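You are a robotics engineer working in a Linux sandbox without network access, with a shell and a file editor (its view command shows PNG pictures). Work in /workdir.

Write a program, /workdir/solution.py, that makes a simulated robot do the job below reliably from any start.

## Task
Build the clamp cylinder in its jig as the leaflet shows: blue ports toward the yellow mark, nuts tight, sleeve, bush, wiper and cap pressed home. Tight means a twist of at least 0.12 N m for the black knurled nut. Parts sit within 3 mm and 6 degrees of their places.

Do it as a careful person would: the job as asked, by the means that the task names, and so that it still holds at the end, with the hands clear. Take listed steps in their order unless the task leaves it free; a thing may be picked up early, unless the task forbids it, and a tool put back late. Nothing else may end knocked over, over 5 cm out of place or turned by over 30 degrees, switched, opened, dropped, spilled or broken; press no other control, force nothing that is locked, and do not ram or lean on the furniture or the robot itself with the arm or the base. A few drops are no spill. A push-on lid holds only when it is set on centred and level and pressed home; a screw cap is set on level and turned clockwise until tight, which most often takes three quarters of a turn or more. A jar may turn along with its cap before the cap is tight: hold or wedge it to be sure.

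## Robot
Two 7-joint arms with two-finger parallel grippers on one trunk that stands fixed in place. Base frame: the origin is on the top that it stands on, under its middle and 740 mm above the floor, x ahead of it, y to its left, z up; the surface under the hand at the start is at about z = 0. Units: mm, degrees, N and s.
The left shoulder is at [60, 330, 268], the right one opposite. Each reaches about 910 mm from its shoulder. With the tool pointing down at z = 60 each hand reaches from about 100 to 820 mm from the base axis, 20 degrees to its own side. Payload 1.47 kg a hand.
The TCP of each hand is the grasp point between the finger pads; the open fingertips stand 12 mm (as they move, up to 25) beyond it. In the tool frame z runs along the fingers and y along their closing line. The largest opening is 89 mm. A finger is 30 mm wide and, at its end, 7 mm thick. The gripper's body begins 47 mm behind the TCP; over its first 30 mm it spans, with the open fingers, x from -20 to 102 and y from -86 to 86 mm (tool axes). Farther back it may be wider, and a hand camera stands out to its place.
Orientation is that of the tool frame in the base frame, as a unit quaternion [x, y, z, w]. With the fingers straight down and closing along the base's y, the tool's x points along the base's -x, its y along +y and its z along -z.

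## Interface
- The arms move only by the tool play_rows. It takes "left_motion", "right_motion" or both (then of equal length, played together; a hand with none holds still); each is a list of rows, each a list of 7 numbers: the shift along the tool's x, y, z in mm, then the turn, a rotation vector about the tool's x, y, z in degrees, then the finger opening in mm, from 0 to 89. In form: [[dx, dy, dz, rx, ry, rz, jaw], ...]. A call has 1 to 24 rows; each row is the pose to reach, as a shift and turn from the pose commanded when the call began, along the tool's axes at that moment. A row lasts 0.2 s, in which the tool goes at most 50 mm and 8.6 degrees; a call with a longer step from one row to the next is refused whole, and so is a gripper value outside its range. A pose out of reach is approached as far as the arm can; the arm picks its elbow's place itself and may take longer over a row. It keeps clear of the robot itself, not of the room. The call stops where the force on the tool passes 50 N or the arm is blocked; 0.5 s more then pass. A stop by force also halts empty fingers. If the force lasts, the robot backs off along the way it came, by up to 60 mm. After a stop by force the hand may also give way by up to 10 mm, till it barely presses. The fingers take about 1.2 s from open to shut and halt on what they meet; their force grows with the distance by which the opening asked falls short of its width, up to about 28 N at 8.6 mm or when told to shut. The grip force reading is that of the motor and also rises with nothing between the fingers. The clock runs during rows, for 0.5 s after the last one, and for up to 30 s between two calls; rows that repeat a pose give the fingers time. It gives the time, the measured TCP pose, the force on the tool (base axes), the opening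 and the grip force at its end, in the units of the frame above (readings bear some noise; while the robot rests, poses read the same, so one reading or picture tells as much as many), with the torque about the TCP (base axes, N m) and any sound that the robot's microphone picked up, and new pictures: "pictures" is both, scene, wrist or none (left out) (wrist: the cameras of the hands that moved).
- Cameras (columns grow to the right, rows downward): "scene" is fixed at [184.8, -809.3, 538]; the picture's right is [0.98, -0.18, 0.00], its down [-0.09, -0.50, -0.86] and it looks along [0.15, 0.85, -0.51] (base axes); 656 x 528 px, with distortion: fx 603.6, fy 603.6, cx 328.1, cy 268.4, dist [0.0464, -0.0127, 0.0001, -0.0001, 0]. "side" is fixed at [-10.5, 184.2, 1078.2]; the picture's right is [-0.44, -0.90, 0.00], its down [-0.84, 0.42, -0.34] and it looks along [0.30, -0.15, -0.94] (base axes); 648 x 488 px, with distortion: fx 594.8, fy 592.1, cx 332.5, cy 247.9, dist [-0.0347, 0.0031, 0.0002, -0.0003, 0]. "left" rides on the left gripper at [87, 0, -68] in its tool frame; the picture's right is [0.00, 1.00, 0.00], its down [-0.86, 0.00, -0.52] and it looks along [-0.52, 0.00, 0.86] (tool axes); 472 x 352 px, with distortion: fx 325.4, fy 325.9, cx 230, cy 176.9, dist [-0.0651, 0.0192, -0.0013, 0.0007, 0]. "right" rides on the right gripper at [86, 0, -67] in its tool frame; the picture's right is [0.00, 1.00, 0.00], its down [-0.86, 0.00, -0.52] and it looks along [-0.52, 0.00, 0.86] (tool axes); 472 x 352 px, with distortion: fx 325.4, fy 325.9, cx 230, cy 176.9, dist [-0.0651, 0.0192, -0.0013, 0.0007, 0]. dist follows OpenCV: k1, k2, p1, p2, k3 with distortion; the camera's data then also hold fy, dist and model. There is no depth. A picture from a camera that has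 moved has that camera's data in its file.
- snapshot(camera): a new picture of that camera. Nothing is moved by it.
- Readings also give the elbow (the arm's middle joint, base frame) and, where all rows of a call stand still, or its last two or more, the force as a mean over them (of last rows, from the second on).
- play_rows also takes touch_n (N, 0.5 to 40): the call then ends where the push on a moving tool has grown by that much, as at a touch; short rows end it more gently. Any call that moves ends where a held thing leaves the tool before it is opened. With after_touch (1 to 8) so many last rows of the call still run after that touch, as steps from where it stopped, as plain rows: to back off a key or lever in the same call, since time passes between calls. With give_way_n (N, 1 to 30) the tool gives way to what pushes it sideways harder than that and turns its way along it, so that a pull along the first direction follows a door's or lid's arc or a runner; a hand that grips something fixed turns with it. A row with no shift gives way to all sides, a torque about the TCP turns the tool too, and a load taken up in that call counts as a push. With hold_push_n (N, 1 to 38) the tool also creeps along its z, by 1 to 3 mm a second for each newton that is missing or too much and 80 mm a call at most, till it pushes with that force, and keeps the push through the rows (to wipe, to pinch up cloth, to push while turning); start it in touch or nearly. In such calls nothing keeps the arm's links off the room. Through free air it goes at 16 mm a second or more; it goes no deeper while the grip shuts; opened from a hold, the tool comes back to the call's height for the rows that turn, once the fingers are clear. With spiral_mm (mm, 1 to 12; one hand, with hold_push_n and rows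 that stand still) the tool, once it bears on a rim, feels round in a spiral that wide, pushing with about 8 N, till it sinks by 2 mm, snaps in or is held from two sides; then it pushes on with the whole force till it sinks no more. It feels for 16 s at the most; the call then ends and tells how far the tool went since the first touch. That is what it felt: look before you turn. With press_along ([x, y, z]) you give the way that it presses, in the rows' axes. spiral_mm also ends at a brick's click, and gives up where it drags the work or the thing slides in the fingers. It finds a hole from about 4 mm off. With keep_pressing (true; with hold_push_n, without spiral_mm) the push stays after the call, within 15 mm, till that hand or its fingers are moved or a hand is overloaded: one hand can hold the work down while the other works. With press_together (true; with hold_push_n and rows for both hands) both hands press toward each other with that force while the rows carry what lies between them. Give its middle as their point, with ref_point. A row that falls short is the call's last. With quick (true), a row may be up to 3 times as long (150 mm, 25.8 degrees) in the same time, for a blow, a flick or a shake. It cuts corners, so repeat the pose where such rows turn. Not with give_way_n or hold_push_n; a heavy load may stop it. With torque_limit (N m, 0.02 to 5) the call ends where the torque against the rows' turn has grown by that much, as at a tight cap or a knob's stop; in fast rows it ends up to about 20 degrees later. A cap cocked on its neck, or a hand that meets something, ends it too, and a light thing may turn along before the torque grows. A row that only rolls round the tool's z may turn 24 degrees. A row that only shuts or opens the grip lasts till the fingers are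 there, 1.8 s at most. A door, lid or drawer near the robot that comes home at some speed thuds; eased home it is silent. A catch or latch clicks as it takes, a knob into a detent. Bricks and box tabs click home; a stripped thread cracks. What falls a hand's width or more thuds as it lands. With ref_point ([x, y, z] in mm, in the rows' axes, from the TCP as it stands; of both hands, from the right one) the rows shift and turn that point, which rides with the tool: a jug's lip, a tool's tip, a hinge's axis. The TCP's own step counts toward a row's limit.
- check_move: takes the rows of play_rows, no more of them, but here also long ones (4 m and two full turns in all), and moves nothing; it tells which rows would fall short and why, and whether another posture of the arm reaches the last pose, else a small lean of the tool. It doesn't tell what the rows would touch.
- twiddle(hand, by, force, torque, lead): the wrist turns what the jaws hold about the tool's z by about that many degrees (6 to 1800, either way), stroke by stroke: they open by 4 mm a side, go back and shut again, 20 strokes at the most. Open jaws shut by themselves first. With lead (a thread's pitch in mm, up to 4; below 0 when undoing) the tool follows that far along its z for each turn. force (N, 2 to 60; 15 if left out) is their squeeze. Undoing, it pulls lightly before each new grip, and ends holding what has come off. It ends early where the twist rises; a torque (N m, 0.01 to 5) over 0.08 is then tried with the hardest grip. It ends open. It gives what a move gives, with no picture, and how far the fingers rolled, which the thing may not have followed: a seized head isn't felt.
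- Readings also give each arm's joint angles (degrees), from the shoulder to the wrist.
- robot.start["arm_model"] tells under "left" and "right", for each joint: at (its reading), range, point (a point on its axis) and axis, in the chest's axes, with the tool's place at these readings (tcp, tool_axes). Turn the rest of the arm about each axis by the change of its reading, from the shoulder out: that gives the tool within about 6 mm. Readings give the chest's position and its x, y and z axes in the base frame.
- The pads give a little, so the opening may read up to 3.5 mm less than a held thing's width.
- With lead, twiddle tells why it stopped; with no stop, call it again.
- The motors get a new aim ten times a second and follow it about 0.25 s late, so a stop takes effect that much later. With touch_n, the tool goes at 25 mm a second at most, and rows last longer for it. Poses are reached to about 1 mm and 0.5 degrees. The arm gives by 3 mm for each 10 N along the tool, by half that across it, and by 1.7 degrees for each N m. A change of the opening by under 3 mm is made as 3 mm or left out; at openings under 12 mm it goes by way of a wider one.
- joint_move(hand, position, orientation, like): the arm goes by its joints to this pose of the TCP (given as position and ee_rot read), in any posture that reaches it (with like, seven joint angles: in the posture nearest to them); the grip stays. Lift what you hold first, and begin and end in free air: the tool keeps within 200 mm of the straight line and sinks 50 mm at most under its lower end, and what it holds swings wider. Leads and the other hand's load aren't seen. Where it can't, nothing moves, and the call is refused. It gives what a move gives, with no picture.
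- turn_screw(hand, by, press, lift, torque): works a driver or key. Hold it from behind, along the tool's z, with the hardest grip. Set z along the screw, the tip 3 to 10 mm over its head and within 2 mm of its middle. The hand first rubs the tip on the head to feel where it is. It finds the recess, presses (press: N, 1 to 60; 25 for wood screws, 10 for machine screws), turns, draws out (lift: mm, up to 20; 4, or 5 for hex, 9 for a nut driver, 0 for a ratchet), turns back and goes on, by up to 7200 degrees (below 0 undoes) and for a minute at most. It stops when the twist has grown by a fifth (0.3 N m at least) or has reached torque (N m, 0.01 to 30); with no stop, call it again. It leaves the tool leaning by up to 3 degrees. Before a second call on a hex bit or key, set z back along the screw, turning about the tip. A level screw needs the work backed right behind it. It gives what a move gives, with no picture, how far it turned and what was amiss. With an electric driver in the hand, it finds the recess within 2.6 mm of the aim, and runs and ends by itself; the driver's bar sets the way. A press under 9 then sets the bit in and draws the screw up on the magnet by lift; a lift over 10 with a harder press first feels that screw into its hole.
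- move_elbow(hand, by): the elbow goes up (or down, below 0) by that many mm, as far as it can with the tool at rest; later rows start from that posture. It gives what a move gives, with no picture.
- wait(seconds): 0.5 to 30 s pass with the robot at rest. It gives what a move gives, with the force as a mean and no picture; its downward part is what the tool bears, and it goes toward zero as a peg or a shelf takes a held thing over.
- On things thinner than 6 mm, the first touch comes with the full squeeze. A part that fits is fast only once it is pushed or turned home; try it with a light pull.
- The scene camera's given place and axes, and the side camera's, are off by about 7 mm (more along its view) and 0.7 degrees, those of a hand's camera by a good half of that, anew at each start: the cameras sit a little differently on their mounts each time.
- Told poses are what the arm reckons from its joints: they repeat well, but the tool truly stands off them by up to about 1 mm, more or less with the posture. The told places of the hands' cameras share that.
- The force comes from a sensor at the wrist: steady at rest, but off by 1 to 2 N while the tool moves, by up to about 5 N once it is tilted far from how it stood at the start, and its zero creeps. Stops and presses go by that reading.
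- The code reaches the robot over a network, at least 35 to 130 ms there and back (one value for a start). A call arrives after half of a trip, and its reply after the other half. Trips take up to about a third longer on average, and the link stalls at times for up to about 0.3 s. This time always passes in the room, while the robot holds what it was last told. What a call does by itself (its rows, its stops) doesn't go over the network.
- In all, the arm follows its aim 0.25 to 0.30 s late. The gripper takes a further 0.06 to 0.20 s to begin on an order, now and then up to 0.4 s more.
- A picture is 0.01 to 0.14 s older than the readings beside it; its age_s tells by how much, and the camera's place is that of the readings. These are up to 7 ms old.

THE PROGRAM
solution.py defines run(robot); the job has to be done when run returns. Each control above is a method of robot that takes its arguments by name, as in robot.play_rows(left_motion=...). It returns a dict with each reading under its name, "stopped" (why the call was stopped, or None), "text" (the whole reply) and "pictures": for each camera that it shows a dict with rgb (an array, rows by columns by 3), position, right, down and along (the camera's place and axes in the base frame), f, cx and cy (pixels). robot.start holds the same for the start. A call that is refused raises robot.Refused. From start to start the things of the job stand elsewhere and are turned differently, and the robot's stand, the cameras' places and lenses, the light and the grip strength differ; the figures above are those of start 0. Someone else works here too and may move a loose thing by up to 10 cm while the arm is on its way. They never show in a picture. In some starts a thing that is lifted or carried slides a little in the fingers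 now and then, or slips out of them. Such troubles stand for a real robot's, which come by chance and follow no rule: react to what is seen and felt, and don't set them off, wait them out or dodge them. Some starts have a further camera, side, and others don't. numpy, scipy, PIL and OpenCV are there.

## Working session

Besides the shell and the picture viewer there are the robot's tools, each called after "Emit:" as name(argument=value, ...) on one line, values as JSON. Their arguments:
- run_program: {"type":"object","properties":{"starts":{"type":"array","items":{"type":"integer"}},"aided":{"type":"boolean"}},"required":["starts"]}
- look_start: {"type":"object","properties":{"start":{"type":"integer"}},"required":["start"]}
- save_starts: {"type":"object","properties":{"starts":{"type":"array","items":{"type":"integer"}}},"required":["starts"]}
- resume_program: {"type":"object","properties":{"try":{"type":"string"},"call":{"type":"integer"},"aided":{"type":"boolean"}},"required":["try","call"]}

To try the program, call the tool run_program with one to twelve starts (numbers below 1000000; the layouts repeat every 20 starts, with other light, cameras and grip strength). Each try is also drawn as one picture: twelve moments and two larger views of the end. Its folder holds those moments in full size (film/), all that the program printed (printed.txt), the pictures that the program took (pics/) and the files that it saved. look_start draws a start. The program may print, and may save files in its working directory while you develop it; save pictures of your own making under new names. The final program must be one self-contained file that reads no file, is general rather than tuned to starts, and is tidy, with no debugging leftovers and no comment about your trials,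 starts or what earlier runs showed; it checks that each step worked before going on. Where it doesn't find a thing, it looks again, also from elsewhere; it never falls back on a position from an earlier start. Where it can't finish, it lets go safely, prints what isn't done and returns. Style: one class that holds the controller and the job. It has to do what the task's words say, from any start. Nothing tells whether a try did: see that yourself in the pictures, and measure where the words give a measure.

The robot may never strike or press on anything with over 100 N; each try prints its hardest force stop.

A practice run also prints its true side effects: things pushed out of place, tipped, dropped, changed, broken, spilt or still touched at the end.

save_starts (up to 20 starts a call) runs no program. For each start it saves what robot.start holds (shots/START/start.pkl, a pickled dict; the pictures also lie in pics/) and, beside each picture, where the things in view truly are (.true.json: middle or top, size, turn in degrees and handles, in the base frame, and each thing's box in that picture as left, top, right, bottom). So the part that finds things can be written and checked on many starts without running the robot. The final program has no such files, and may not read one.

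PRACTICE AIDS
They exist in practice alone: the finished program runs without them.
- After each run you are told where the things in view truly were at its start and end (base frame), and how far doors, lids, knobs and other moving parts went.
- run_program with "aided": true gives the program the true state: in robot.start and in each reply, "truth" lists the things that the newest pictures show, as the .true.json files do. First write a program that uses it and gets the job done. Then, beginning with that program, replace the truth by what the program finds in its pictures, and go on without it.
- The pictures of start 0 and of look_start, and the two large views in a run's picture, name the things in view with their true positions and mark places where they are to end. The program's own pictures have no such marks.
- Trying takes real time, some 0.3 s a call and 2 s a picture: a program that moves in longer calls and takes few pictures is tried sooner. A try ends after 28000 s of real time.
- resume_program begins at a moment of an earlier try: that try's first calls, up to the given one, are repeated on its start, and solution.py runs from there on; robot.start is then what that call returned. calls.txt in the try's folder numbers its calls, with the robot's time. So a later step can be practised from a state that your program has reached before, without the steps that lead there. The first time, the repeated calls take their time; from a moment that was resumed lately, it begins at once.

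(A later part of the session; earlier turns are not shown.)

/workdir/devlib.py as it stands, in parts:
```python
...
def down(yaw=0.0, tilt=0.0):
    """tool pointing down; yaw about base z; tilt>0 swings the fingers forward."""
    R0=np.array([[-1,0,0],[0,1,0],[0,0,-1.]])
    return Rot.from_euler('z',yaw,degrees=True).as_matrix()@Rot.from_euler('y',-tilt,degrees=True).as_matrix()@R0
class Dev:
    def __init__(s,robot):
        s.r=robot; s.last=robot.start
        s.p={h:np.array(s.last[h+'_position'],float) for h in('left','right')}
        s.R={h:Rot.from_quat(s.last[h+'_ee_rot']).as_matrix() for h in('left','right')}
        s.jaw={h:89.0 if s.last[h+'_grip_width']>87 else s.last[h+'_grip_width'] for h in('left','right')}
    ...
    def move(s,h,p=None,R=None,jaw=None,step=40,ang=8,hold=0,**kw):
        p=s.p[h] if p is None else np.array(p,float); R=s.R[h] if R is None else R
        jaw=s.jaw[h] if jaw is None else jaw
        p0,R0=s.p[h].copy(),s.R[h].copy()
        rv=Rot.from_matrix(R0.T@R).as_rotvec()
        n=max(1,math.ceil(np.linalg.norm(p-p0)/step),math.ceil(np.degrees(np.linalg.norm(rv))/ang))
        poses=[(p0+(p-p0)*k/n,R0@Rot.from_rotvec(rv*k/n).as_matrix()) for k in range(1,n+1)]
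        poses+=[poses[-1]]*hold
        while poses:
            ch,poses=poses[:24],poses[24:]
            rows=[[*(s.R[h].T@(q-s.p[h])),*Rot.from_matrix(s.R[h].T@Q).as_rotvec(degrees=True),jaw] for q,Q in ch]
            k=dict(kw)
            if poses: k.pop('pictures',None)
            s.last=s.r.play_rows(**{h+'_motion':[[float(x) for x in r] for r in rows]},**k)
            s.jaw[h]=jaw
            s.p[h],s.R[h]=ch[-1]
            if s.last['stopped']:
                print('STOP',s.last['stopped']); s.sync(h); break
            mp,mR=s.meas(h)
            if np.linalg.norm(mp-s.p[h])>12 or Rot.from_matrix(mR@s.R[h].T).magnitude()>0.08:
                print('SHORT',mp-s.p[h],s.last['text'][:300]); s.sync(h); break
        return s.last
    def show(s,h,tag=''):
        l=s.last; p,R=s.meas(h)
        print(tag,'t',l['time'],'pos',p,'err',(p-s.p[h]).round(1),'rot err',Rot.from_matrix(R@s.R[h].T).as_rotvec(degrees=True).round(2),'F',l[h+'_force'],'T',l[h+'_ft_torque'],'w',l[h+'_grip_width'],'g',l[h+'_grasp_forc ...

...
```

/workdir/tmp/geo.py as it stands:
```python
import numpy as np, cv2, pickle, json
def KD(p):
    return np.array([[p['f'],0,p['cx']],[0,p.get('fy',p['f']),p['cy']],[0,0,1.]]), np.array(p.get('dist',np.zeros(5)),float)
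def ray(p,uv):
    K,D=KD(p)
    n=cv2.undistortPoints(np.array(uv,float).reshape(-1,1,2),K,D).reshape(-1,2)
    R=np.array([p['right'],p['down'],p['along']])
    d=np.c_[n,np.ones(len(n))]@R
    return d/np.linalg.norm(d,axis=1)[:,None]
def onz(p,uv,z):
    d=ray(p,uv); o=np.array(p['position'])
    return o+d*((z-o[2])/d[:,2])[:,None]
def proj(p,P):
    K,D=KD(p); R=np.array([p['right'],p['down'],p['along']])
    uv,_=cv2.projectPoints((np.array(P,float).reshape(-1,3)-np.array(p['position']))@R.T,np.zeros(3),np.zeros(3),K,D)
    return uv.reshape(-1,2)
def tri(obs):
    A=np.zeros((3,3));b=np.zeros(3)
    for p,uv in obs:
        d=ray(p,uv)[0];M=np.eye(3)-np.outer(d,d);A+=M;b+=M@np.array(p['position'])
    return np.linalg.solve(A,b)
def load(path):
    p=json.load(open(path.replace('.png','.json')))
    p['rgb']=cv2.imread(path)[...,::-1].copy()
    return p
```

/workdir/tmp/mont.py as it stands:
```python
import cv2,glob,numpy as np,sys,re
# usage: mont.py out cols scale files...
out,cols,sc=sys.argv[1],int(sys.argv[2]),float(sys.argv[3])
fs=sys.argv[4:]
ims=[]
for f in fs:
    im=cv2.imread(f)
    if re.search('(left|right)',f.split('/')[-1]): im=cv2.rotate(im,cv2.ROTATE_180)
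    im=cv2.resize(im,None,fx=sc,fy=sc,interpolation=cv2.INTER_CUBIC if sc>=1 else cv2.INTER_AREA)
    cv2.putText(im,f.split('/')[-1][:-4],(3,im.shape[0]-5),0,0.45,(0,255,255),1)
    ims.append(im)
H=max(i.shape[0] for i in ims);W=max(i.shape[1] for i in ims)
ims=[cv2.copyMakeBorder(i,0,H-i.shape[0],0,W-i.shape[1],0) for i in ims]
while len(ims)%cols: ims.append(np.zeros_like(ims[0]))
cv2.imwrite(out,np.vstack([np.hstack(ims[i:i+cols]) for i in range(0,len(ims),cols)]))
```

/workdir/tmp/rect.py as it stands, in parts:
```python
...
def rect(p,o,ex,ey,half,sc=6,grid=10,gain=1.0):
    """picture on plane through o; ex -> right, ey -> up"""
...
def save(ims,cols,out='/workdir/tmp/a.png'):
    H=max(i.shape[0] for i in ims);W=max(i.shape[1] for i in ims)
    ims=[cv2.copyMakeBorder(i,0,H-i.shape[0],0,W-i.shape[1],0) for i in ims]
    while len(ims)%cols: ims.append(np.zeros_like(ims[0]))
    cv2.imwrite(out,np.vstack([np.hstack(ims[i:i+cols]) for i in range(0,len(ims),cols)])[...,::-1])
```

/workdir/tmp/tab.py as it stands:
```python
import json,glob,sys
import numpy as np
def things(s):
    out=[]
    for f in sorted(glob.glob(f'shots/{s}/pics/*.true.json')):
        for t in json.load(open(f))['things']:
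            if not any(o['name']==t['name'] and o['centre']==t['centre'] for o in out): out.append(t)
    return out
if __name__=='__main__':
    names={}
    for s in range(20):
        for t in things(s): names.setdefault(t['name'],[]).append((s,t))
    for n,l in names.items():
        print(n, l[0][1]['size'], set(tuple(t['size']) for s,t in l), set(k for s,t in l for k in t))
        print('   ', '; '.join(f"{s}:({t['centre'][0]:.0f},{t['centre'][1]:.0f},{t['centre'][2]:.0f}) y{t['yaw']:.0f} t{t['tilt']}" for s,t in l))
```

View /workdir/tmp/a.png

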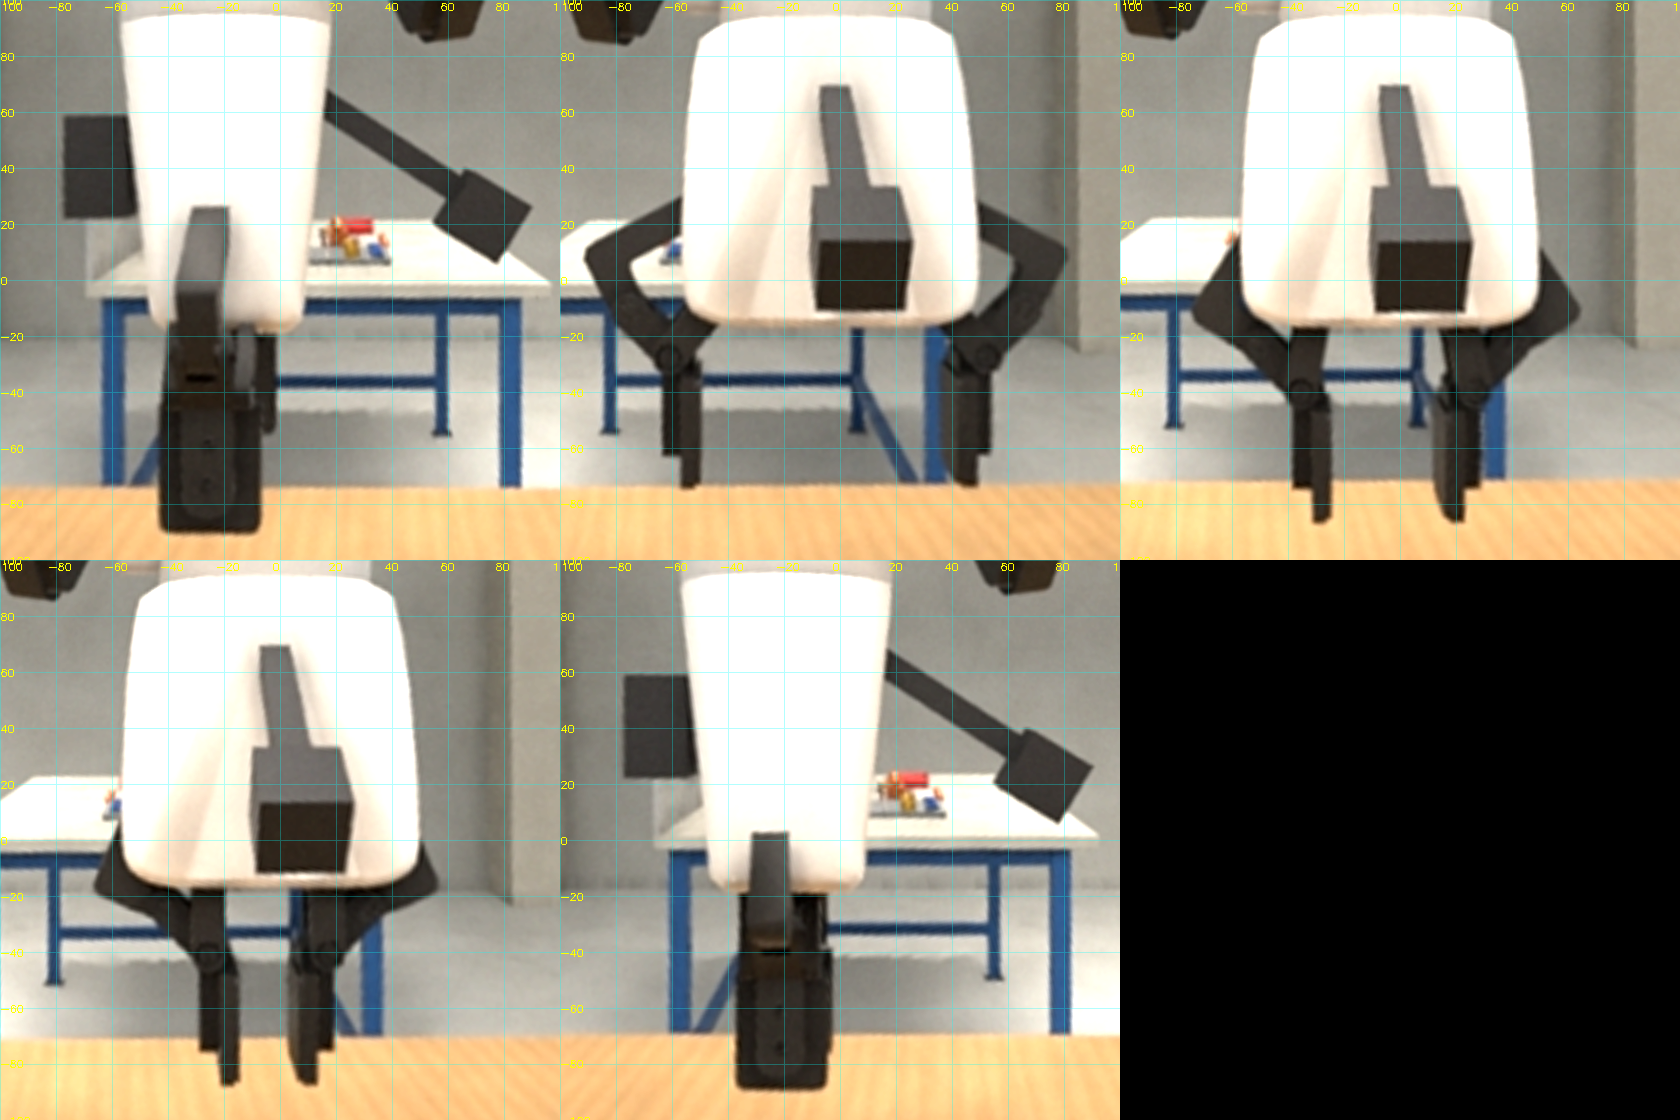

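```bash
cd /workdir
cat > tmp/vis.py <<'E'
import numpy as np, cv2
from types import SimpleNamespace as NS
from scipy.spatial.transform import Rotation as Rot

def make_view(pic, hand=None):
    axes=np.array([pic['right'],pic['down'],pic['along']],float)
    u,_,vt=np.linalg.svd(axes)
    return NS(img=pic['rgb'].astype(np.float32),told_o=np.array(pic['position'],float),told_R=u@vt,o=np.array(pic['position'],float),R=u@vt,
              f=np.array([pic['f'],pic.get('fy',pic['f'])]),c=np.array([pic['cx'],pic['cy']]),dist=np.array(pic.get('dist',np.zeros(5)),float),hand=hand)
def remount(v,m):
    v.o=v.told_o+m[:3]@v.told_R
    v.R=Rot.from_rotvec(m[3:6]/200).as_matrix()@v.told_R
def project(v,P):
    q=(np.asarray(P,float)-v.o)@v.R.T
    z=np.maximum(q[...,2],1e-3)
    x,y=np.clip(q[...,0]/z,-1.5,1.5),np.clip(q[...,1]/z,-1.5,1.5)
    k1,k2,p1,p2,k3=v.dist
    r=x*x+y*y; g=1+r*(k1+r*(k2+r*k3))
    return np.stack([x*g+2*p1*x*y+p2*(r+2*x*x),y*g+p1*(r+2*y*y)+2*p2*x*y],-1)*v.f+v.c
def outline(v,P,gap=3.0):
    """samples of the silhouette of the convex body with corners P: (i, j, share, normal)"""
    uv=project(v,P)
    k=cv2.convexHull(uv.astype(np.float32),returnPoints=False).ravel()
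    i,j=k,np.roll(k,-1)
    d=uv[j]-uv[i]; L=np.linalg.norm(d,axis=1)+1e-9
    cum=np.r_[0,np.cumsum(L)]
    s=np.arange(gap/2,cum[-1],gap)
    e=np.searchsorted(cum,s)-1
    t=(s-cum[e])/L[e]
    n=np.c_[d[:,1],-d[:,0]]/L[:,None]
    n*=np.sign(np.sum(n*(uv[i]-uv.mean(0))))
    return i[e],j[e],t,n[e]
def edges(v,uv,n,w,reach):
    t=np.arange(-reach-1.5,reach+1.6,0.5)
    pts=(uv[:,None]+t[None,:,None]*n[:,None]).astype(np.float32)
    prof=cv2.remap(v.img,pts[...,0],pts[...,1],cv2.INTER_CUBIC,borderMode=cv2.BORDER_REPLICATE)
    g=(prof[:,:-4]+prof[:,1:-3]-prof[:,3:-1]-prof[:,4:])/2
    g=np.linalg.norm(g,axis=2) if w is None else g@np.asarray(w,np.float32)
    t=t[2:-2]
    k=np.argmax((g*(1-0.4*(t/reach)**2))[:,1:-1],axis=1)+1
    r=np.arange(len(k))
    a,b,c=g[r,k-1],g[r,k],g[r,k+1]
    den=np.minimum(a-2*b+c,-1e-6)
    off=t[k]+0.5*np.clip(0.5*(a-c)/den,-1,1)
    h,wd=v.img.shape[:2]
    ok=(uv[:,0]>3)&(uv[:,0]<wd-4)&(uv[:,1]>3)&(uv[:,1]<h-4)&(b>=a-1)&(b>=c-1)
    return off,np.where(ok,b,0)
E
cat > tmp/cal.py <<'E'
import sys,pickle; sys.path.insert(0,'/workdir/tmp')
from vis import *
from scipy.optimize import least_squares
log=pickle.load(open('/workdir/runs/005_start0/log.pkl','rb'))
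views=[make_view(r['pictures'][h],h) for tag,h,r in log if tag=='jig']
names='x y yaw back front side zt lx lw lh bi bo bs bw bh ch z0'.split()
x0=np.array([353,41,0, 60,77,69,10, -56,35,11, 29.5,40,18,6.8,21,2.5,0]+[0]*12+[0,0],float)
x0[17]=-4
def box(x0,x1,y0,y1,z0,z1): return np.array([[x,y,z] for x in(x0,x1) for y in(y0,y1) for z in(z0,z1)],float)
def bodies(q):
    x,y,yaw,back,front,side,zt,lx,lw,lh,bi,bo,bs,bw,bh,ch,z0=q[:17]
    B=[(box(-front,back,-side,side,z0,zt),(-.33,-.33,-.33)),(box(lx-lh,lx+lh,-lw,lw,zt,zt+.01),(.4,.6,0))]
    for k in range(4):
        for s in(-bs,bs):
            P=np.array([[a,s+b,c] for a,c in((bi,zt),(bo,zt),(bo,bh),(bi+ch,bh),(bi,bh-5)) for b in(-bw,bw)])
            B.append((P@Rot.from_euler('z',90*k,degrees=True).as_matrix().T,(0,.6,.4)))
    R=Rot.from_euler('z',yaw,degrees=True).as_matrix()
    return [(P@R.T+[x,y,0],w) for P,w in B]
def setm(q):
    for v in views:
        k=v.hand=='right'
        remount(v,q[17+6*k:23+6*k]); v.f=np.array([325.4,325.9])+q[29+k]
q=x0.copy()
for it,reach in enumerate((14,10,7,5,3,3,2,2)):
    setm(q); B=bodies(q); obs=[]
    for v in views:
        base=0;I=[];J=[];T=[];N=[];U=[];W=[]
        for P,w in B:
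            i,j,t,n=outline(v,P)
            uv=project(v,P[i]*(1-t[:,None])+P[j]*t[:,None])
            off,st=edges(v,uv,n,w,reach)
            ok=st>12
            I.append(i[ok]+base);J.append(j[ok]+base);T.append(t[ok]);N.append(n[ok]);U.append((uv+off[:,None]*n)[ok]);base+=len(P)
        obs.append([np.concatenate(a) for a in(I,J,T,N,U)])
    free=np.ones(len(q),bool); free[29:]=len(sys.argv)>1; free[6]=it>3 ; free[16]=False
    if it<2: free[3:17]=False
    def res(z,split=False):
        qq=q.copy();qq[free]=z;setm(qq);P=np.vstack([b for b,w in bodies(qq)])
        r=[np.sum((project(v,P[i]*(1-t[:,None])+P[j]*t[:,None])-u)*n,1) for v,(i,j,t,n,u) in zip(views,obs)]
        return r if split else np.concatenate(r)
    s=least_squares(res,q[free],loss='cauchy',f_scale=max(0.5,reach/5),max_nfev=12); q[free]=s.x
    print(reach,np.median(abs(s.fun)).round(3),len(s.fun))
print(dict(zip(names,q.round(2).tolist()))); print(q[17:23].round(2),q[23:29].round(2),q[29:])
print([np.median(abs(r)).round(2) for r in res(s.x,True)])
pickle.dump(q,open('/workdir/tmp/cal0.pkl','wb'))
E
time python3 tmp/cal.py f;  python3 tmp/cal.py
```

```text
14 1.192 7342
10 0.87 8879
7 0.421 8620
5 0.386 8655
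3 0.336 8323
3 0.344 8360
2 0.307 7826
2 0.307 7801
{'x': 349.4, 'y': 50.81, 'yaw': -0.27, 'back': 60.57, 'front': 75.5, 'side': 70.52, 'zt': 11.22, 'lx': -59.72, 'lw': 35.66, 'lh': 11.3, 'bi': 30.93, 'bo': 40.23, 'bs': 18.29, 'bw': 6.68, 'bh': 22.68, 'ch': 0.39, 'z0': 0.0}
[ 4.39 -3.63 -3.57  2.33 -2.29 -0.6 ] [ -0.48   0.8  -11.87  -0.02  -1.02  -1.02] [-2.60136648 -3.04550823]
[np.float64(0.47), np.float64(0.36), np.float64(0.19), np.float64(0.19), np.float64(0.24), np.float64(0.22), np.float64(0.23), np.float64(0.2), np.float64(0.17), np.float64(0.42), np.float64(0.45), np.float64(0.35), np.float64(0.36), np.float64(0.6), np.float64(0.66), np.float64(1.09), np.float64(0.22), np.float64(0.18)]
14 1.28 7342
10 0.848 8852
7 0.417 8615
5 0.388 8653
3 0.338 8324
3 0.344 8371
2 0.311 7800
2 0.308 7822
{'x': 349.42, 'y': 50.75, 'yaw': -0.32, 'back': 60.0, 'front': 74.78, 'side': 69.85, 'zt': 11.18, 'lx': -59.17, 'lw': 35.34, 'lh': 11.2, 'bi': 30.65, 'bo': 39.86, 'bs': 18.11, 'bw': 6.62, 'bh': 22.59, 'ch': 0.36, 'z0': 0.0}
[ 4.38 -3.75 -3.19  2.33 -2.24 -0.75] [-4.80e-01  6.50e-01 -1.18e+01 -1.00e-02 -9.90e-01 -1.19e+00] [0. 0.]
[np.float64(0.43), np.float64(0.37), np.float64(0.18), np.float64(0.19), np.float64(0.22), np.float64(0.22), np.float64(0.23), np.float64(0.22), np.float64(0.18), np.float64(0.43), np.float64(0.43), np.float64(0.36), np.float64(0.34), np.float64(0.61), np.float64(0.66), np.float64(1.09), np.float64(0.21), np.float64(0.19)]
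real	0m3.288s
user	0m5.968s
sys	0m0.124s
```

```bash
cd /workdir; cat > tmp/cal2.py <<'E'
exec(open('/workdir/tmp/cal.py').read().split('q=x0.copy()')[0])
q=np.r_[pickle.load(open('/workdir/tmp/cal0.pkl','rb')),np.zeros(6*len(views))]
def setm(q):
    for i,v in enumerate(views):
        k=v.hand=='right'
        remount(v,q[17+6*k:23+6*k]); v.f=np.array([325.4,325.9])+q[29+k]
        e=q[31+6*i:37+6*i]; v.o=v.o+e[:3]; v.R=v.R@Rot.from_rotvec(e[3:]/200).as_matrix().T
for it,reach in enumerate((4,3,2,2)):
    setm(q); B=bodies(q); obs=[]
    for v in views:
        base=0;I=[];J=[];T=[];N=[];U=[];W=[]
        for P,w in B:
            i,j,t,n=outline(v,P)
            uv=project(v,P[i]*(1-t[:,None])+P[j]*t[:,None])
            off,st=edges(v,uv,n,w,reach)
            ok=st>12
            I.append(i[ok]+base);J.append(j[ok]+base);T.append(t[ok]);N.append(n[ok]);U.append((uv+off[:,None]*n)[ok]);base+=len(P)
        obs.append([np.concatenate(a) for a in(I,J,T,N,U)])
    free=np.ones(len(q),bool); free[29:31]=False; free[16]=False
    def res(z,split=False):
        qq=q.copy();qq[free]=z;setm(qq);P=np.vstack([b for b,w in bodies(qq)])
        r=[np.sum((project(v,P[i]*(1-t[:,None])+P[j]*t[:,None])-u)*n,1) for v,(i,j,t,n,u) in zip(views,obs)]
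        return r if split else np.concatenate(r+[np.repeat(qq[31:]*np.tile([1,1,1,2,2,2],len(views))*0.15,20)])
    s=least_squares(res,q[free],loss='cauchy',f_scale=0.5,max_nfev=8); q[free]=s.x
print(dict(zip(names,q.round(2).tolist()))); print(q[17:23].round(2),q[23:29].round(2))
for r,e in zip(res(s.x,True),q[31:].reshape(-1,6)): print(np.median(abs(r)).round(2),e.round(2))
E
python3 tmp/cal2.py
```

```text
{'x': 349.91, 'y': 51.03, 'yaw': 0.24, 'back': 60.35, 'front': 75.2, 'side': 70.23, 'zt': 10.47, 'lx': -59.47, 'lw': 35.49, 'lh': 11.25, 'bi': 30.3, 'bo': 40.03, 'bs': 18.2, 'bw': 6.67, 'bh': 22.04, 'ch': 0.94, 'z0': 0.0}
[ 4.54 -2.78 -3.36  1.98 -2.29  1.56] [ -1.17   0.58 -12.35   0.02  -1.98   0.47]
0.12 [-0.54 -0.43 -0.04 -0.02 -0.45 -0.08]
0.14 [ 0.26 -0.56 -0.36  0.25 -0.    0.11]
0.14 [ 0.66 -0.74 -0.27  0.54  0.3  -0.07]
0.19 [-0.5   0.59 -0.41 -0.36 -0.74 -0.07]
0.16 [ 0.27  0.69  0.22 -0.12 -0.15 -0.06]
0.13 [ 0.52 -1.06  0.03  0.97  0.16  0.24]
0.18 [ 0.48 -0.22 -0.15  0.75  0.06  0.01]
0.14 [-0.47  0.04  0.04 -0.12 -0.12  0.04]
0.12 [ 0.35 -0.01 -0.16  0.11 -0.24 -0.02]
0.1 [-1.29 -0.21  0.27  0.34 -0.05 -0.07]
0.14 [-0.03 -0.24  0.26  0.31  0.65  0.01]
0.1 [0.18 0.2  0.13 0.07 0.25 0.06]
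0.14 [-0.81  0.28 -0.38  0.12 -0.28 -0.12]
0.17 [ 0.09  0.07 -0.5   0.09 -0.45  0.02]
0.09 [ 0.62  0.49  0.15 -0.05 -0.04  0.09]
0.13 [ 0.36  1.42 -0.2  -0.19 -0.66  0.03]
0.21 [-0.25 -0.14 -0.26  0.11 -0.2   0.  ]
0.13 [-0.08 -0.06 -0.15  0.25  0.17 -0.12]
```

```bash
cd /workdir; python3 - <<'E'
import sys,pickle; sys.path.insert(0,'/workdir/tmp')
from vis import *
from rect import save
log=pickle.load(open('/workdir/runs/005_start0/log.pkl','rb'))
ims=[]
for i,m in ((0,[-1.17,0.58,-12.35,0.02,-1.98,0.47]),(9,[4.54,-2.78,-3.36,1.98,-2.29,1.56])):
    tag,h,r=log[i]
    v=make_view(r['pictures'][h]); remount(v,np.array(m))
    R=Rot.from_quat(r[h+'_ee_rot']).as_matrix(); t=np.array(r[h+'_position'])
    print(R.T@(v.told_o-t), (v.told_R@R).round(4))
    im=np.clip((v.img/255)**0.5*255,0,255).astype(np.uint8)
    S=4
    im=cv2.resize(im,None,fx=S,fy=S,interpolation=cv2.INTER_CUBIC)
    for sg in(-1,1):
        P=np.array([[x,sg*(44.35+y),z] for x in(-15,15) for y in(0,7) for z in(12.3,-20)])
        for u in project(v,P@R.T+t): cv2.circle(im,tuple(((u+.5)*S-.5).round().astype(int)),2,(255,0,0),-1)
    ims.append(im[205*S:,:])
save(ims,1)
E
```

```text
[ 86.3   1.4 -67.9] [[-5.000e-04  1.000e+00  1.100e-03]
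 [-8.559e-01  1.000e-04 -5.171e-01]
 [-5.171e-01 -1.300e-03  8.559e-01]]
[ 86.5  -1.2 -68.4] [[ 5.000e-04  1.000e+00 -3.000e-04]
 [-8.558e-01  3.000e-04 -5.174e-01]
 [-5.174e-01  5.000e-04  8.558e-01]]
```

View /workdir/tmp/a.png

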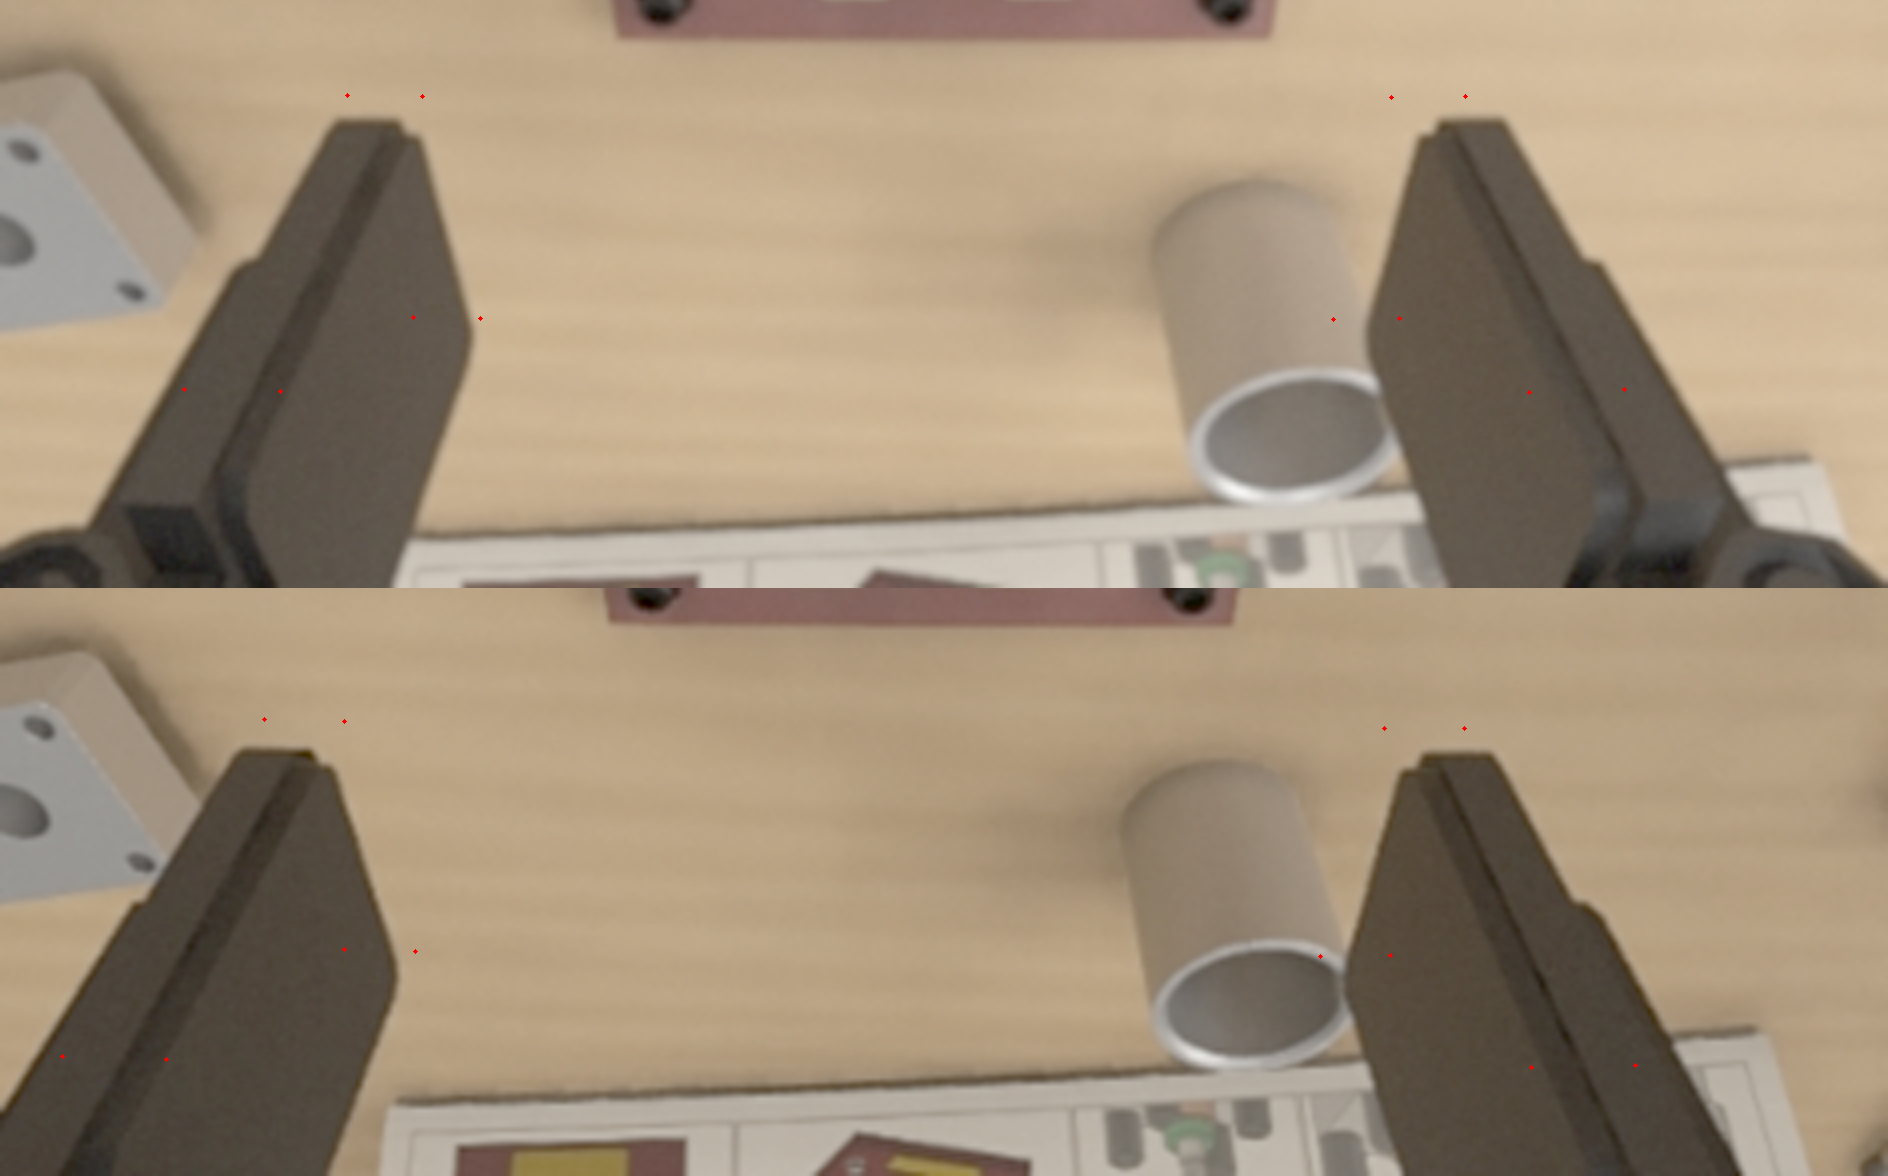

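```bash
cd /workdir
cat > solution.py <<'E'
import os,sys,time,pickle
def run(robot):
    sys.path.insert(0,'/workdir')
    import numpy as np
    from devlib import Dev,down,Rot
    d=Dev(robot)
    log=[]
    def rec(tag,h):
        log.append((tag,h,{k:v for k,v in d.last.items()}))
    d.move('left',[300,450,330])
    h='right'
    P=np.array([370.,50,100]); R=down(-40)
    d.move(h,P+[0,0,100],R)
    for k,off in enumerate(([0,0,60],[0,0,60],[40,0,0],[-40,0,0],[0,40,0],[0,-40,0])):
        d.move(h,P+off)
        d.move(h,P,pictures='wrist'); rec('back',h)
        if k<3:
            d.last=robot.wait(seconds=1); d.last['pictures']=robot.snapshot(camera=h)['pictures']; rec('later',h)
    for k in range(4):
        d.move(h,d.p[h]+[0.3,0,0],pictures='wrist'); rec('small',h)
    for k in range(3):
        d.move(h,d.p[h]-[0.3,0,0],pictures='wrist'); rec('small',h)
    print(robot.snapshot(camera=h).keys())
    r=robot.check_move(right_motion=[[0,0,-50,0,0,0,89],[-500,0,-50,0,0,0,89]]); print(r.keys(), r['text'])
    r=robot.check_move(right_motion=[[0,0,-50,0,0,0,89]]); print(r['text'])
    t=time.time()
    for q,Q,like in (([300,-300,250],down(-90),[7,-20,0,110,0,80,-80]),([300,-300,250],down(90),[7,-20,0,110,0,80,100]),([87,-236,120],down(-60),None),([87,-236,120],down(200),None)):
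        try:
            kw={} if like is None else dict(like=like)
            d.last=robot.joint_move(hand=h,position=q,orientation=Rot.from_matrix(Q).as_quat().tolist(),**kw); d.p[h]=np.array(q,float); d.R[h]=Q; d.show(h,'jm')
        except robot.Refused as e: print('refused',e)
        print(time.time()-t)
    pickle.dump(log,open('log.pkl','wb'))
E
cat > tmp/rep.py <<'E'
import sys,pickle; sys.path.insert(0,'/workdir/tmp')
from vis import *
from scipy.optimize import least_squares
log=pickle.load(open(sys.argv[1]+'/log.pkl','rb'))
src=open('/workdir/tmp/cal.py').read()
exec(src[src.index('def box'):src.index('def setm')])
q=pickle.load(open('/workdir/tmp/cal0.pkl','rb'))
B=bodies(q)
for tag,h,r in log:
    v=make_view(r['pictures'][h]); remount(v,q[23:29]); o=v.o.copy(); e=np.zeros(3)
    for reach in(5,3,2):
        obs=[]
        for P,w in B:
            i,j,t,n=outline(v,P); X=P[i]*(1-t[:,None])+P[j]*t[:,None]; uv=project(v,X); off,st=edges(v,uv,n,w,reach); ok=st>12
            obs.append((X[ok],n[ok],(uv+off[:,None]*n)[ok]))
        X,n,u=[np.concatenate(a) for a in zip(*obs)]
        def res(e):
            v.o=o+e; return np.sum((project(v,X)-u)*n,1)
        e=least_squares(res,e,loss='cauchy',f_scale=.5).x; res(e)
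    R=Rot.from_quat(r[h+'_ee_rot']).as_matrix(); t=np.array(r[h+'_position'])
    print(tag,t,'cam',v.told_o,'rel',(R.T@(v.told_o-t)).round(1),'image-told',e.round(2),r['pictures'][h]['age_s'], v.told_R[2].round(4))
E
```

```text
(no output)
```

Emit:
run_program(starts=[0])

```text
start 0: the program ran to its end; ended at 31 s after 34 calls; force stops 0; side effects: none; picture: runs/006_start0/film.png
truly, at the start (base frame, mm): end cover middle [300.0, 251.0, 59.0], turned 146.0 degrees; piston rod middle [589.0, 384.0, 13.0], turned 77.0 degrees; black gasket middle [374.0, 456.0, 28.0], turned -101.0 degrees; black gasket middle [358.0, 374.0, 28.0], turned -101.0 degrees; blue piston seal middle [286.0, 474.0, 29.0], turned -101.0 degrees; white guide ring middle [270.0, 391.0, 29.0], turned -101.0 degrees; dark piston plate middle [463.0, 439.0, 29.0], turned -101.0 degrees; cylinder barrel middle [482.0, 125.0, 28.0], turned -18.0 degrees; rod cover middle [453.0, -164.0, 14.0], turned -77.0 degrees; brass cushion sleeve middle [270.0, -333.0, 7.0], turned -102.0 degrees; bronze rod bush middle [318.0, -61.0, 12.0], turned 70.0 degrees; green wiper ring middle [320.0, -240.0, 30.0], turned -90.0 degrees; red thread cap middle [195.0, -151.0, 9.0], turned 123.0 degrees; black knurled nut middle [408.0, -292.0, 8.0], turned -137.0 degrees; black knurled nut middle [506.0, -287.0, 8.0], turned -173.0 degrees; black knurled nut middle [220.0, -350.0, 8.0], turned 81.0 degrees
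truly, at the end (base frame, mm): end cover middle [300.0, 251.0, 59.0], turned 146.0 degrees; piston rod middle [589.0, 384.0, 13.0], turned 77.0 degrees; black gasket middle [374.0, 456.0, 28.0], turned -101.0 degrees; black gasket middle [358.0, 374.0, 28.0], turned -101.0 degrees; blue piston seal middle [286.0, 474.0, 29.0], turned -101.0 degrees; white guide ring middle [270.0, 391.0, 29.0], turned -101.0 degrees; dark piston plate middle [463.0, 439.0, 29.0], turned -101.0 degrees; cylinder barrel middle [482.0, 125.0, 28.0], turned -18.0 degrees; rod cover middle [453.0, -164.0, 14.0], turned -77.0 degrees; brass cushion sleeve middle [270.0, -333.0, 7.0], turned -102.0 degrees; bronze rod bush middle [318.0, -61.0, 12.0], turned 70.0 degrees; green wiper ring middle [320.0, -240.0, 30.0], turned -90.0 degrees; red thread cap middle [195.0, -151.0, 9.0], turned 123.0 degrees; black knurled nut middle [408.0, -292.0, 8.0], turned -137.0 degrees; black knurled nut middle [506.0, -287.0, 8.0], turned -173.0 degrees; black knurled nut middle [220.0, -350.0, 8.0], turned 81.0 degrees
dict_keys(['stopped', 'text', 'taken', 'pictures'])
dict_keys(['stopped', 'text', 'every row is in reach', 'pictures']) every row is in reach
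every row is in reach
jm t 26.9 pos [ 300.3 -299.9  249.5] err [ 0.3  0.1 -0.5] rot err [ 0.16 -0.32  0.08] F [-0.1, 0.1, 0.2] T [-0.01, -0.01, 0.01] w 88.7 g 0.2 J [40.6, -54.5, -24.5, 151.4, -20.0, 80.8, -61.1]
1.4067566394805908
jm t 30.3 pos [ 300.1 -300.3  250. ] err [ 0.1 -0.3  0. ] rot err [-0.08  0.08 -0.32] F [0.3, -0.2, 0.3] T [0.03, 0.03, 0.01] w 88.7 g 0.0 J [-31.7, -56.2, 27.9, 150.7, 22.9, 82.8, 71.9]
4.545130491256714
refused it found no way there; nothing moved
4.718081474304199
refused it found no way there; nothing moved
4.874055862426758
```

```bash
cd /workdir; python3 tmp/rep.py runs/006_start0
```

```text
back [370.1  49.9 100.7] cam [303.9 106.  168.1] rel [ 86.7   0.8 -67.5] image-told [-0.08 -0.36  0.25] 0.043 [ 0.3985 -0.331  -0.8553]
later [369.9  49.8 100.2] cam [303.4 106.2 167.7] rel [ 87.2   0.8 -67.4] image-told [ 0.34 -0.57  0.21] 0.025 [ 0.3983 -0.3313 -0.8553]
back [369.7  50.1 100.3] cam [303.1 106.6 168. ] rel [ 87.4   0.6 -67.6] image-told [ 0.29 -0.54  0.06] 0.046 [ 0.3982 -0.3313 -0.8554]
later [369.6  50.1  99.9] cam [303.  106.6 167.6] rel [ 87.4   0.8 -67.6] image-told [ 0.3  -0.59  0.13] 0.027 [ 0.3983 -0.3313 -0.8553]
back [369.9  49.4 100.5] cam [303.2 105.8 168. ] rel [ 87.3   0.5 -67.6] image-told [ 0.51 -0.47  0.05] 0.049 [ 0.4001 -0.3308 -0.8547]
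later [370.   49.6 100.1] cam [303.5 105.8 167.8] rel [ 87.1   0.6 -67.6] image-told [ 0.09 -0.22  0.09] 0.03 [ 0.3987 -0.331  -0.8553]
back [369.5  50.5  99.4] cam [303.1 106.5 167.4] rel [ 86.9   0.4 -68. ] image-told [ 0.03 -0.27  0.13] 0.028 [ 0.3966 -0.3318 -0.8559]
back [369.5  49.7 100.2] cam [302.8 106.  168.1] rel [ 87.2   0.7 -67.9] image-told [ 0.08 -0.32 -0.09] 0.049 [ 0.3999 -0.3289 -0.8555]
back [370.   50.1  99.7] cam [303.4 106.7 167.3] rel [ 87.3   0.6 -67.8] image-told [ 0.26 -0.8   0.27] 0.037 [ 0.398  -0.3331 -0.8548]
small [370.1  50.1  99.7] cam [303.4 106.5 167.5] rel [ 87.4   0.6 -67.7] image-told [ 0.19 -0.48  0.12] 0.024 [ 0.3986 -0.3314 -0.8552]
small [370.   50.1  99.6] cam [303.4 106.5 167.4] rel [ 87.3   0.7 -67.7] image-told [ 0.17 -0.49  0.18] 0.035 [ 0.3985 -0.3314 -0.8552]
small [371.1  49.9  99.6] cam [304.5 106.  167.2] rel [ 87.1   0.3 -67.5] image-told [ 0.13 -0.32  0.31] 0.046 [ 0.3983 -0.3312 -0.8554]
small [371.   50.   99.7] cam [304.5 106.1 167.3] rel [ 87.    0.5 -67.5] image-told [ 0.05 -0.35  0.25] 0.023 [ 0.3985 -0.3311 -0.8553]
small [371.   50.   99.7] cam [304.5 106.1 167.3] rel [ 87.    0.5 -67.5] image-told [ 0.04 -0.36  0.26] 0.043 [ 0.3985 -0.331  -0.8553]
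small [371.   50.   99.7] cam [304.4 106.1 167.3] rel [ 87.1   0.5 -67.5] image-told [ 0.14 -0.35  0.26] 0.044 [ 0.3985 -0.3311 -0.8553]
small [370.   50.2  99.5] cam [303.1 106.3 167.3] rel [ 87.4   0.3 -67.7] image-told [ 0.36 -0.33  0.26] 0.031 [ 0.3986 -0.3308 -0.8554]
```

Emit:
save_starts(starts=[20,21,22,23,29,33,38,39,100,101,102,103,1004,1005,1006,1018,50007,50008,50013,777714])

```text
shots/20: start.pkl, pics/000_scene.true.json, pics/000_right.true.json, pics/000_left.true.json, pics/000_side.true.json
shots/21: start.pkl, pics/000_scene.true.json, pics/000_right.true.json, pics/000_left.true.json, pics/000_side.true.json
shots/22: start.pkl, pics/000_scene.true.json, pics/000_right.true.json, pics/000_left.true.json, pics/000_side.true.json
shots/23: start.pkl, pics/000_scene.true.json, pics/000_right.true.json, pics/000_left.true.json, pics/000_side.true.json
shots/29: start.pkl, pics/000_scene.true.json, pics/000_right.true.json, pics/000_left.true.json, pics/000_side.true.json
shots/33: start.pkl, pics/000_scene.true.json, pics/000_right.true.json, pics/000_left.true.json, pics/000_side.true.json
shots/38: start.pkl, pics/000_scene.true.json, pics/000_right.true.json, pics/000_left.true.json, pics/000_side.true.json
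shots/39: start.pkl, pics/000_scene.true.json, pics/000_right.true.json, pics/000_left.true.json, pics/000_side.true.json
shots/100: start.pkl, pics/000_scene.true.json, pics/000_right.true.json, pics/000_left.true.json, pics/000_side.true.json
shots/101: start.pkl, pics/000_scene.true.json, pics/000_right.true.json, pics/000_left.true.json, pics/000_side.true.json
shots/102: start.pkl, pics/000_scene.true.json, pics/000_right.true.json, pics/000_left.true.json, pics/000_side.true.json
shots/103: start.pkl, pics/000_scene.true.json, pics/000_right.true.json, pics/000_left.true.json, pics/000_side.true.json
shots/1004: start.pkl, pics/000_scene.true.json, pics/000_right.true.json, pics/000_left.true.json, pics/000_side.true.json
shots/1005: start.pkl, pics/000_scene.true.json, pics/000_right.true.json, pics/000_left.true.json, pics/000_side.true.json
shots/1006: start.pkl, pics/000_scene.true.json, pics/000_right.true.json, pics/000_left.true.json, pics/000_side.true.json
shots/1018: start.pkl, pics/000_scene.true.json, pics/000_right.true.json, pics/000_left.true.json, pics/000_side.true.json
shots/50007: start.pkl, pics/000_scene.true.json, pics/000_right.true.json, pics/000_left.true.json, pics/000_side.true.json
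shots/50008: start.pkl, pics/000_scene.true.json, pics/000_right.true.json, pics/000_left.true.json, pics/000_side.true.json
shots/50013: start.pkl, pics/000_scene.true.json, pics/000_right.true.json, pics/000_left.true.json, pics/000_side.true.json
shots/777714: start.pkl, pics/000_scene.true.json, pics/000_right.true.json, pics/000_left.true.json, pics/000_side.true.json
```

```bash
cd /workdir
python3 - <<'E'
import sys,pickle,cv2,numpy as np; sys.path.insert(0,'tmp')
from tab import things
ims=[]
for s in [20, 21, 22, 23, 29, 33, 38, 39, 100, 101, 102, 103, 1004, 1005, 1006, 1018, 50007, 50008, 50013, 777714]:
    a=things(s); b=things(s%20)
    d=[(t['name'],t['centre'],t['tilt']) for t in a if not any(u['name']==t['name'] and np.abs(np.array(u['centre'])-t['centre']).max()<2 for u in b)]
    P=pickle.load(open(f'shots/{s}/start.pkl','rb'))
    p=P['pictures']
    print(s,list(p),len(a),d,P['left_position'],p['scene']['position'],p['left']['f'])
    ims.append(cv2.resize(p['right']['rgb'],None,fx=.65,fy=.65,interpolation=cv2.INTER_AREA))
cv2.imwrite('tmp/a.png',np.vstack([np.hstack(ims[i:i+5]) for i in range(0,20,5)])[...,::-1])
E
```

```text
20 ['scene', 'right', 'left', 'side'] 16 [] [390.3, 249.0, 328.3] [ 190.2 -824.6  499.1] 325.4
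21 ['scene', 'right', 'left', 'side'] 16 [] [359.1, 530.7, 350.4] [ 294.9 -675.   457.2] 325.4
22 ['scene', 'right', 'left', 'side'] 16 [] [443.6, 131.9, 291.1] [136.  698.7 549.7] 325.4
23 ['scene', 'right', 'left', 'side'] 16 [] [426.3, 458.0, 304.0] [ 129.7 -764.   567.9] 325.4
29 ['scene', 'right', 'left', 'side'] 16 [] [362.4, 452.5, 331.1] [  88.8 -618.7  506.6] 325.4
33 ['scene', 'right', 'left', 'side'] 16 [] [385.8, 254.6, 309.0] [  66.7 -750.7  363.5] 325.4
38 ['scene', 'right', 'left', 'side'] 16 [] [371.1, 125.1, 330.5] [1105.3 -692.7  348. ] 325.4
39 ['scene', 'right', 'left', 'side'] 16 [] [349.9, 462.6, 326.6] [ 300.  -615.2  498.5] 325.4
100 ['scene', 'right', 'left', 'side'] 16 [] [453.8, 219.5, 293.2] [  -44.3 -1170.9   392.6] 325.4
101 ['scene', 'right', 'left', 'side'] 16 [] [370.7, 551.2, 339.4] [ -28.3 1048.3  387.9] 325.4
102 ['scene', 'right', 'left', 'side'] 16 [] [362.8, 146.4, 342.3] [   53.3 -1019.    416.9] 325.4
103 ['scene', 'right', 'left', 'side'] 16 [] [186.4, 710.2, 283.0] [ 826.9 -570.9  388.4] 325.4
1004 ['scene', 'right', 'left', 'side'] 16 [] [437.1, 151.7, 292.9] [  83.  -787.8  430.6] 325.4
1005 ['scene', 'right', 'left', 'side'] 16 [] [367.7, 281.3, 350.6] [ 79.5 936.6 437.9] 325.4
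1006 ['scene', 'right', 'left', 'side'] 16 [] [414.6, 508.7, 350.4] [  69.9 1137.9  387.4] 325.4
1018 ['scene', 'right', 'left', 'side'] 16 [] [367.5, 136.8, 330.0] [1306.6 -220.9  521.7] 325.4
50007 ['scene', 'right', 'left', 'side'] 16 [] [332.8, 487.7, 350.3] [ 180.  -579.1  381.7] 325.4
50008 ['scene', 'right', 'left', 'side'] 16 [] [452.6, 406.8, 300.0] [ 397.1 -717.9  367. ] 325.4
50013 ['scene', 'right', 'left', 'side'] 16 [] [415.7, 204.1, 306.0] [ 124.2 -757.   402.6] 325.4
777714 ['scene', 'right', 'left', 'side'] 16 [] [68.4, 730.3, 350.6] [ -35.2 1177.7  338.1] 325.4
```

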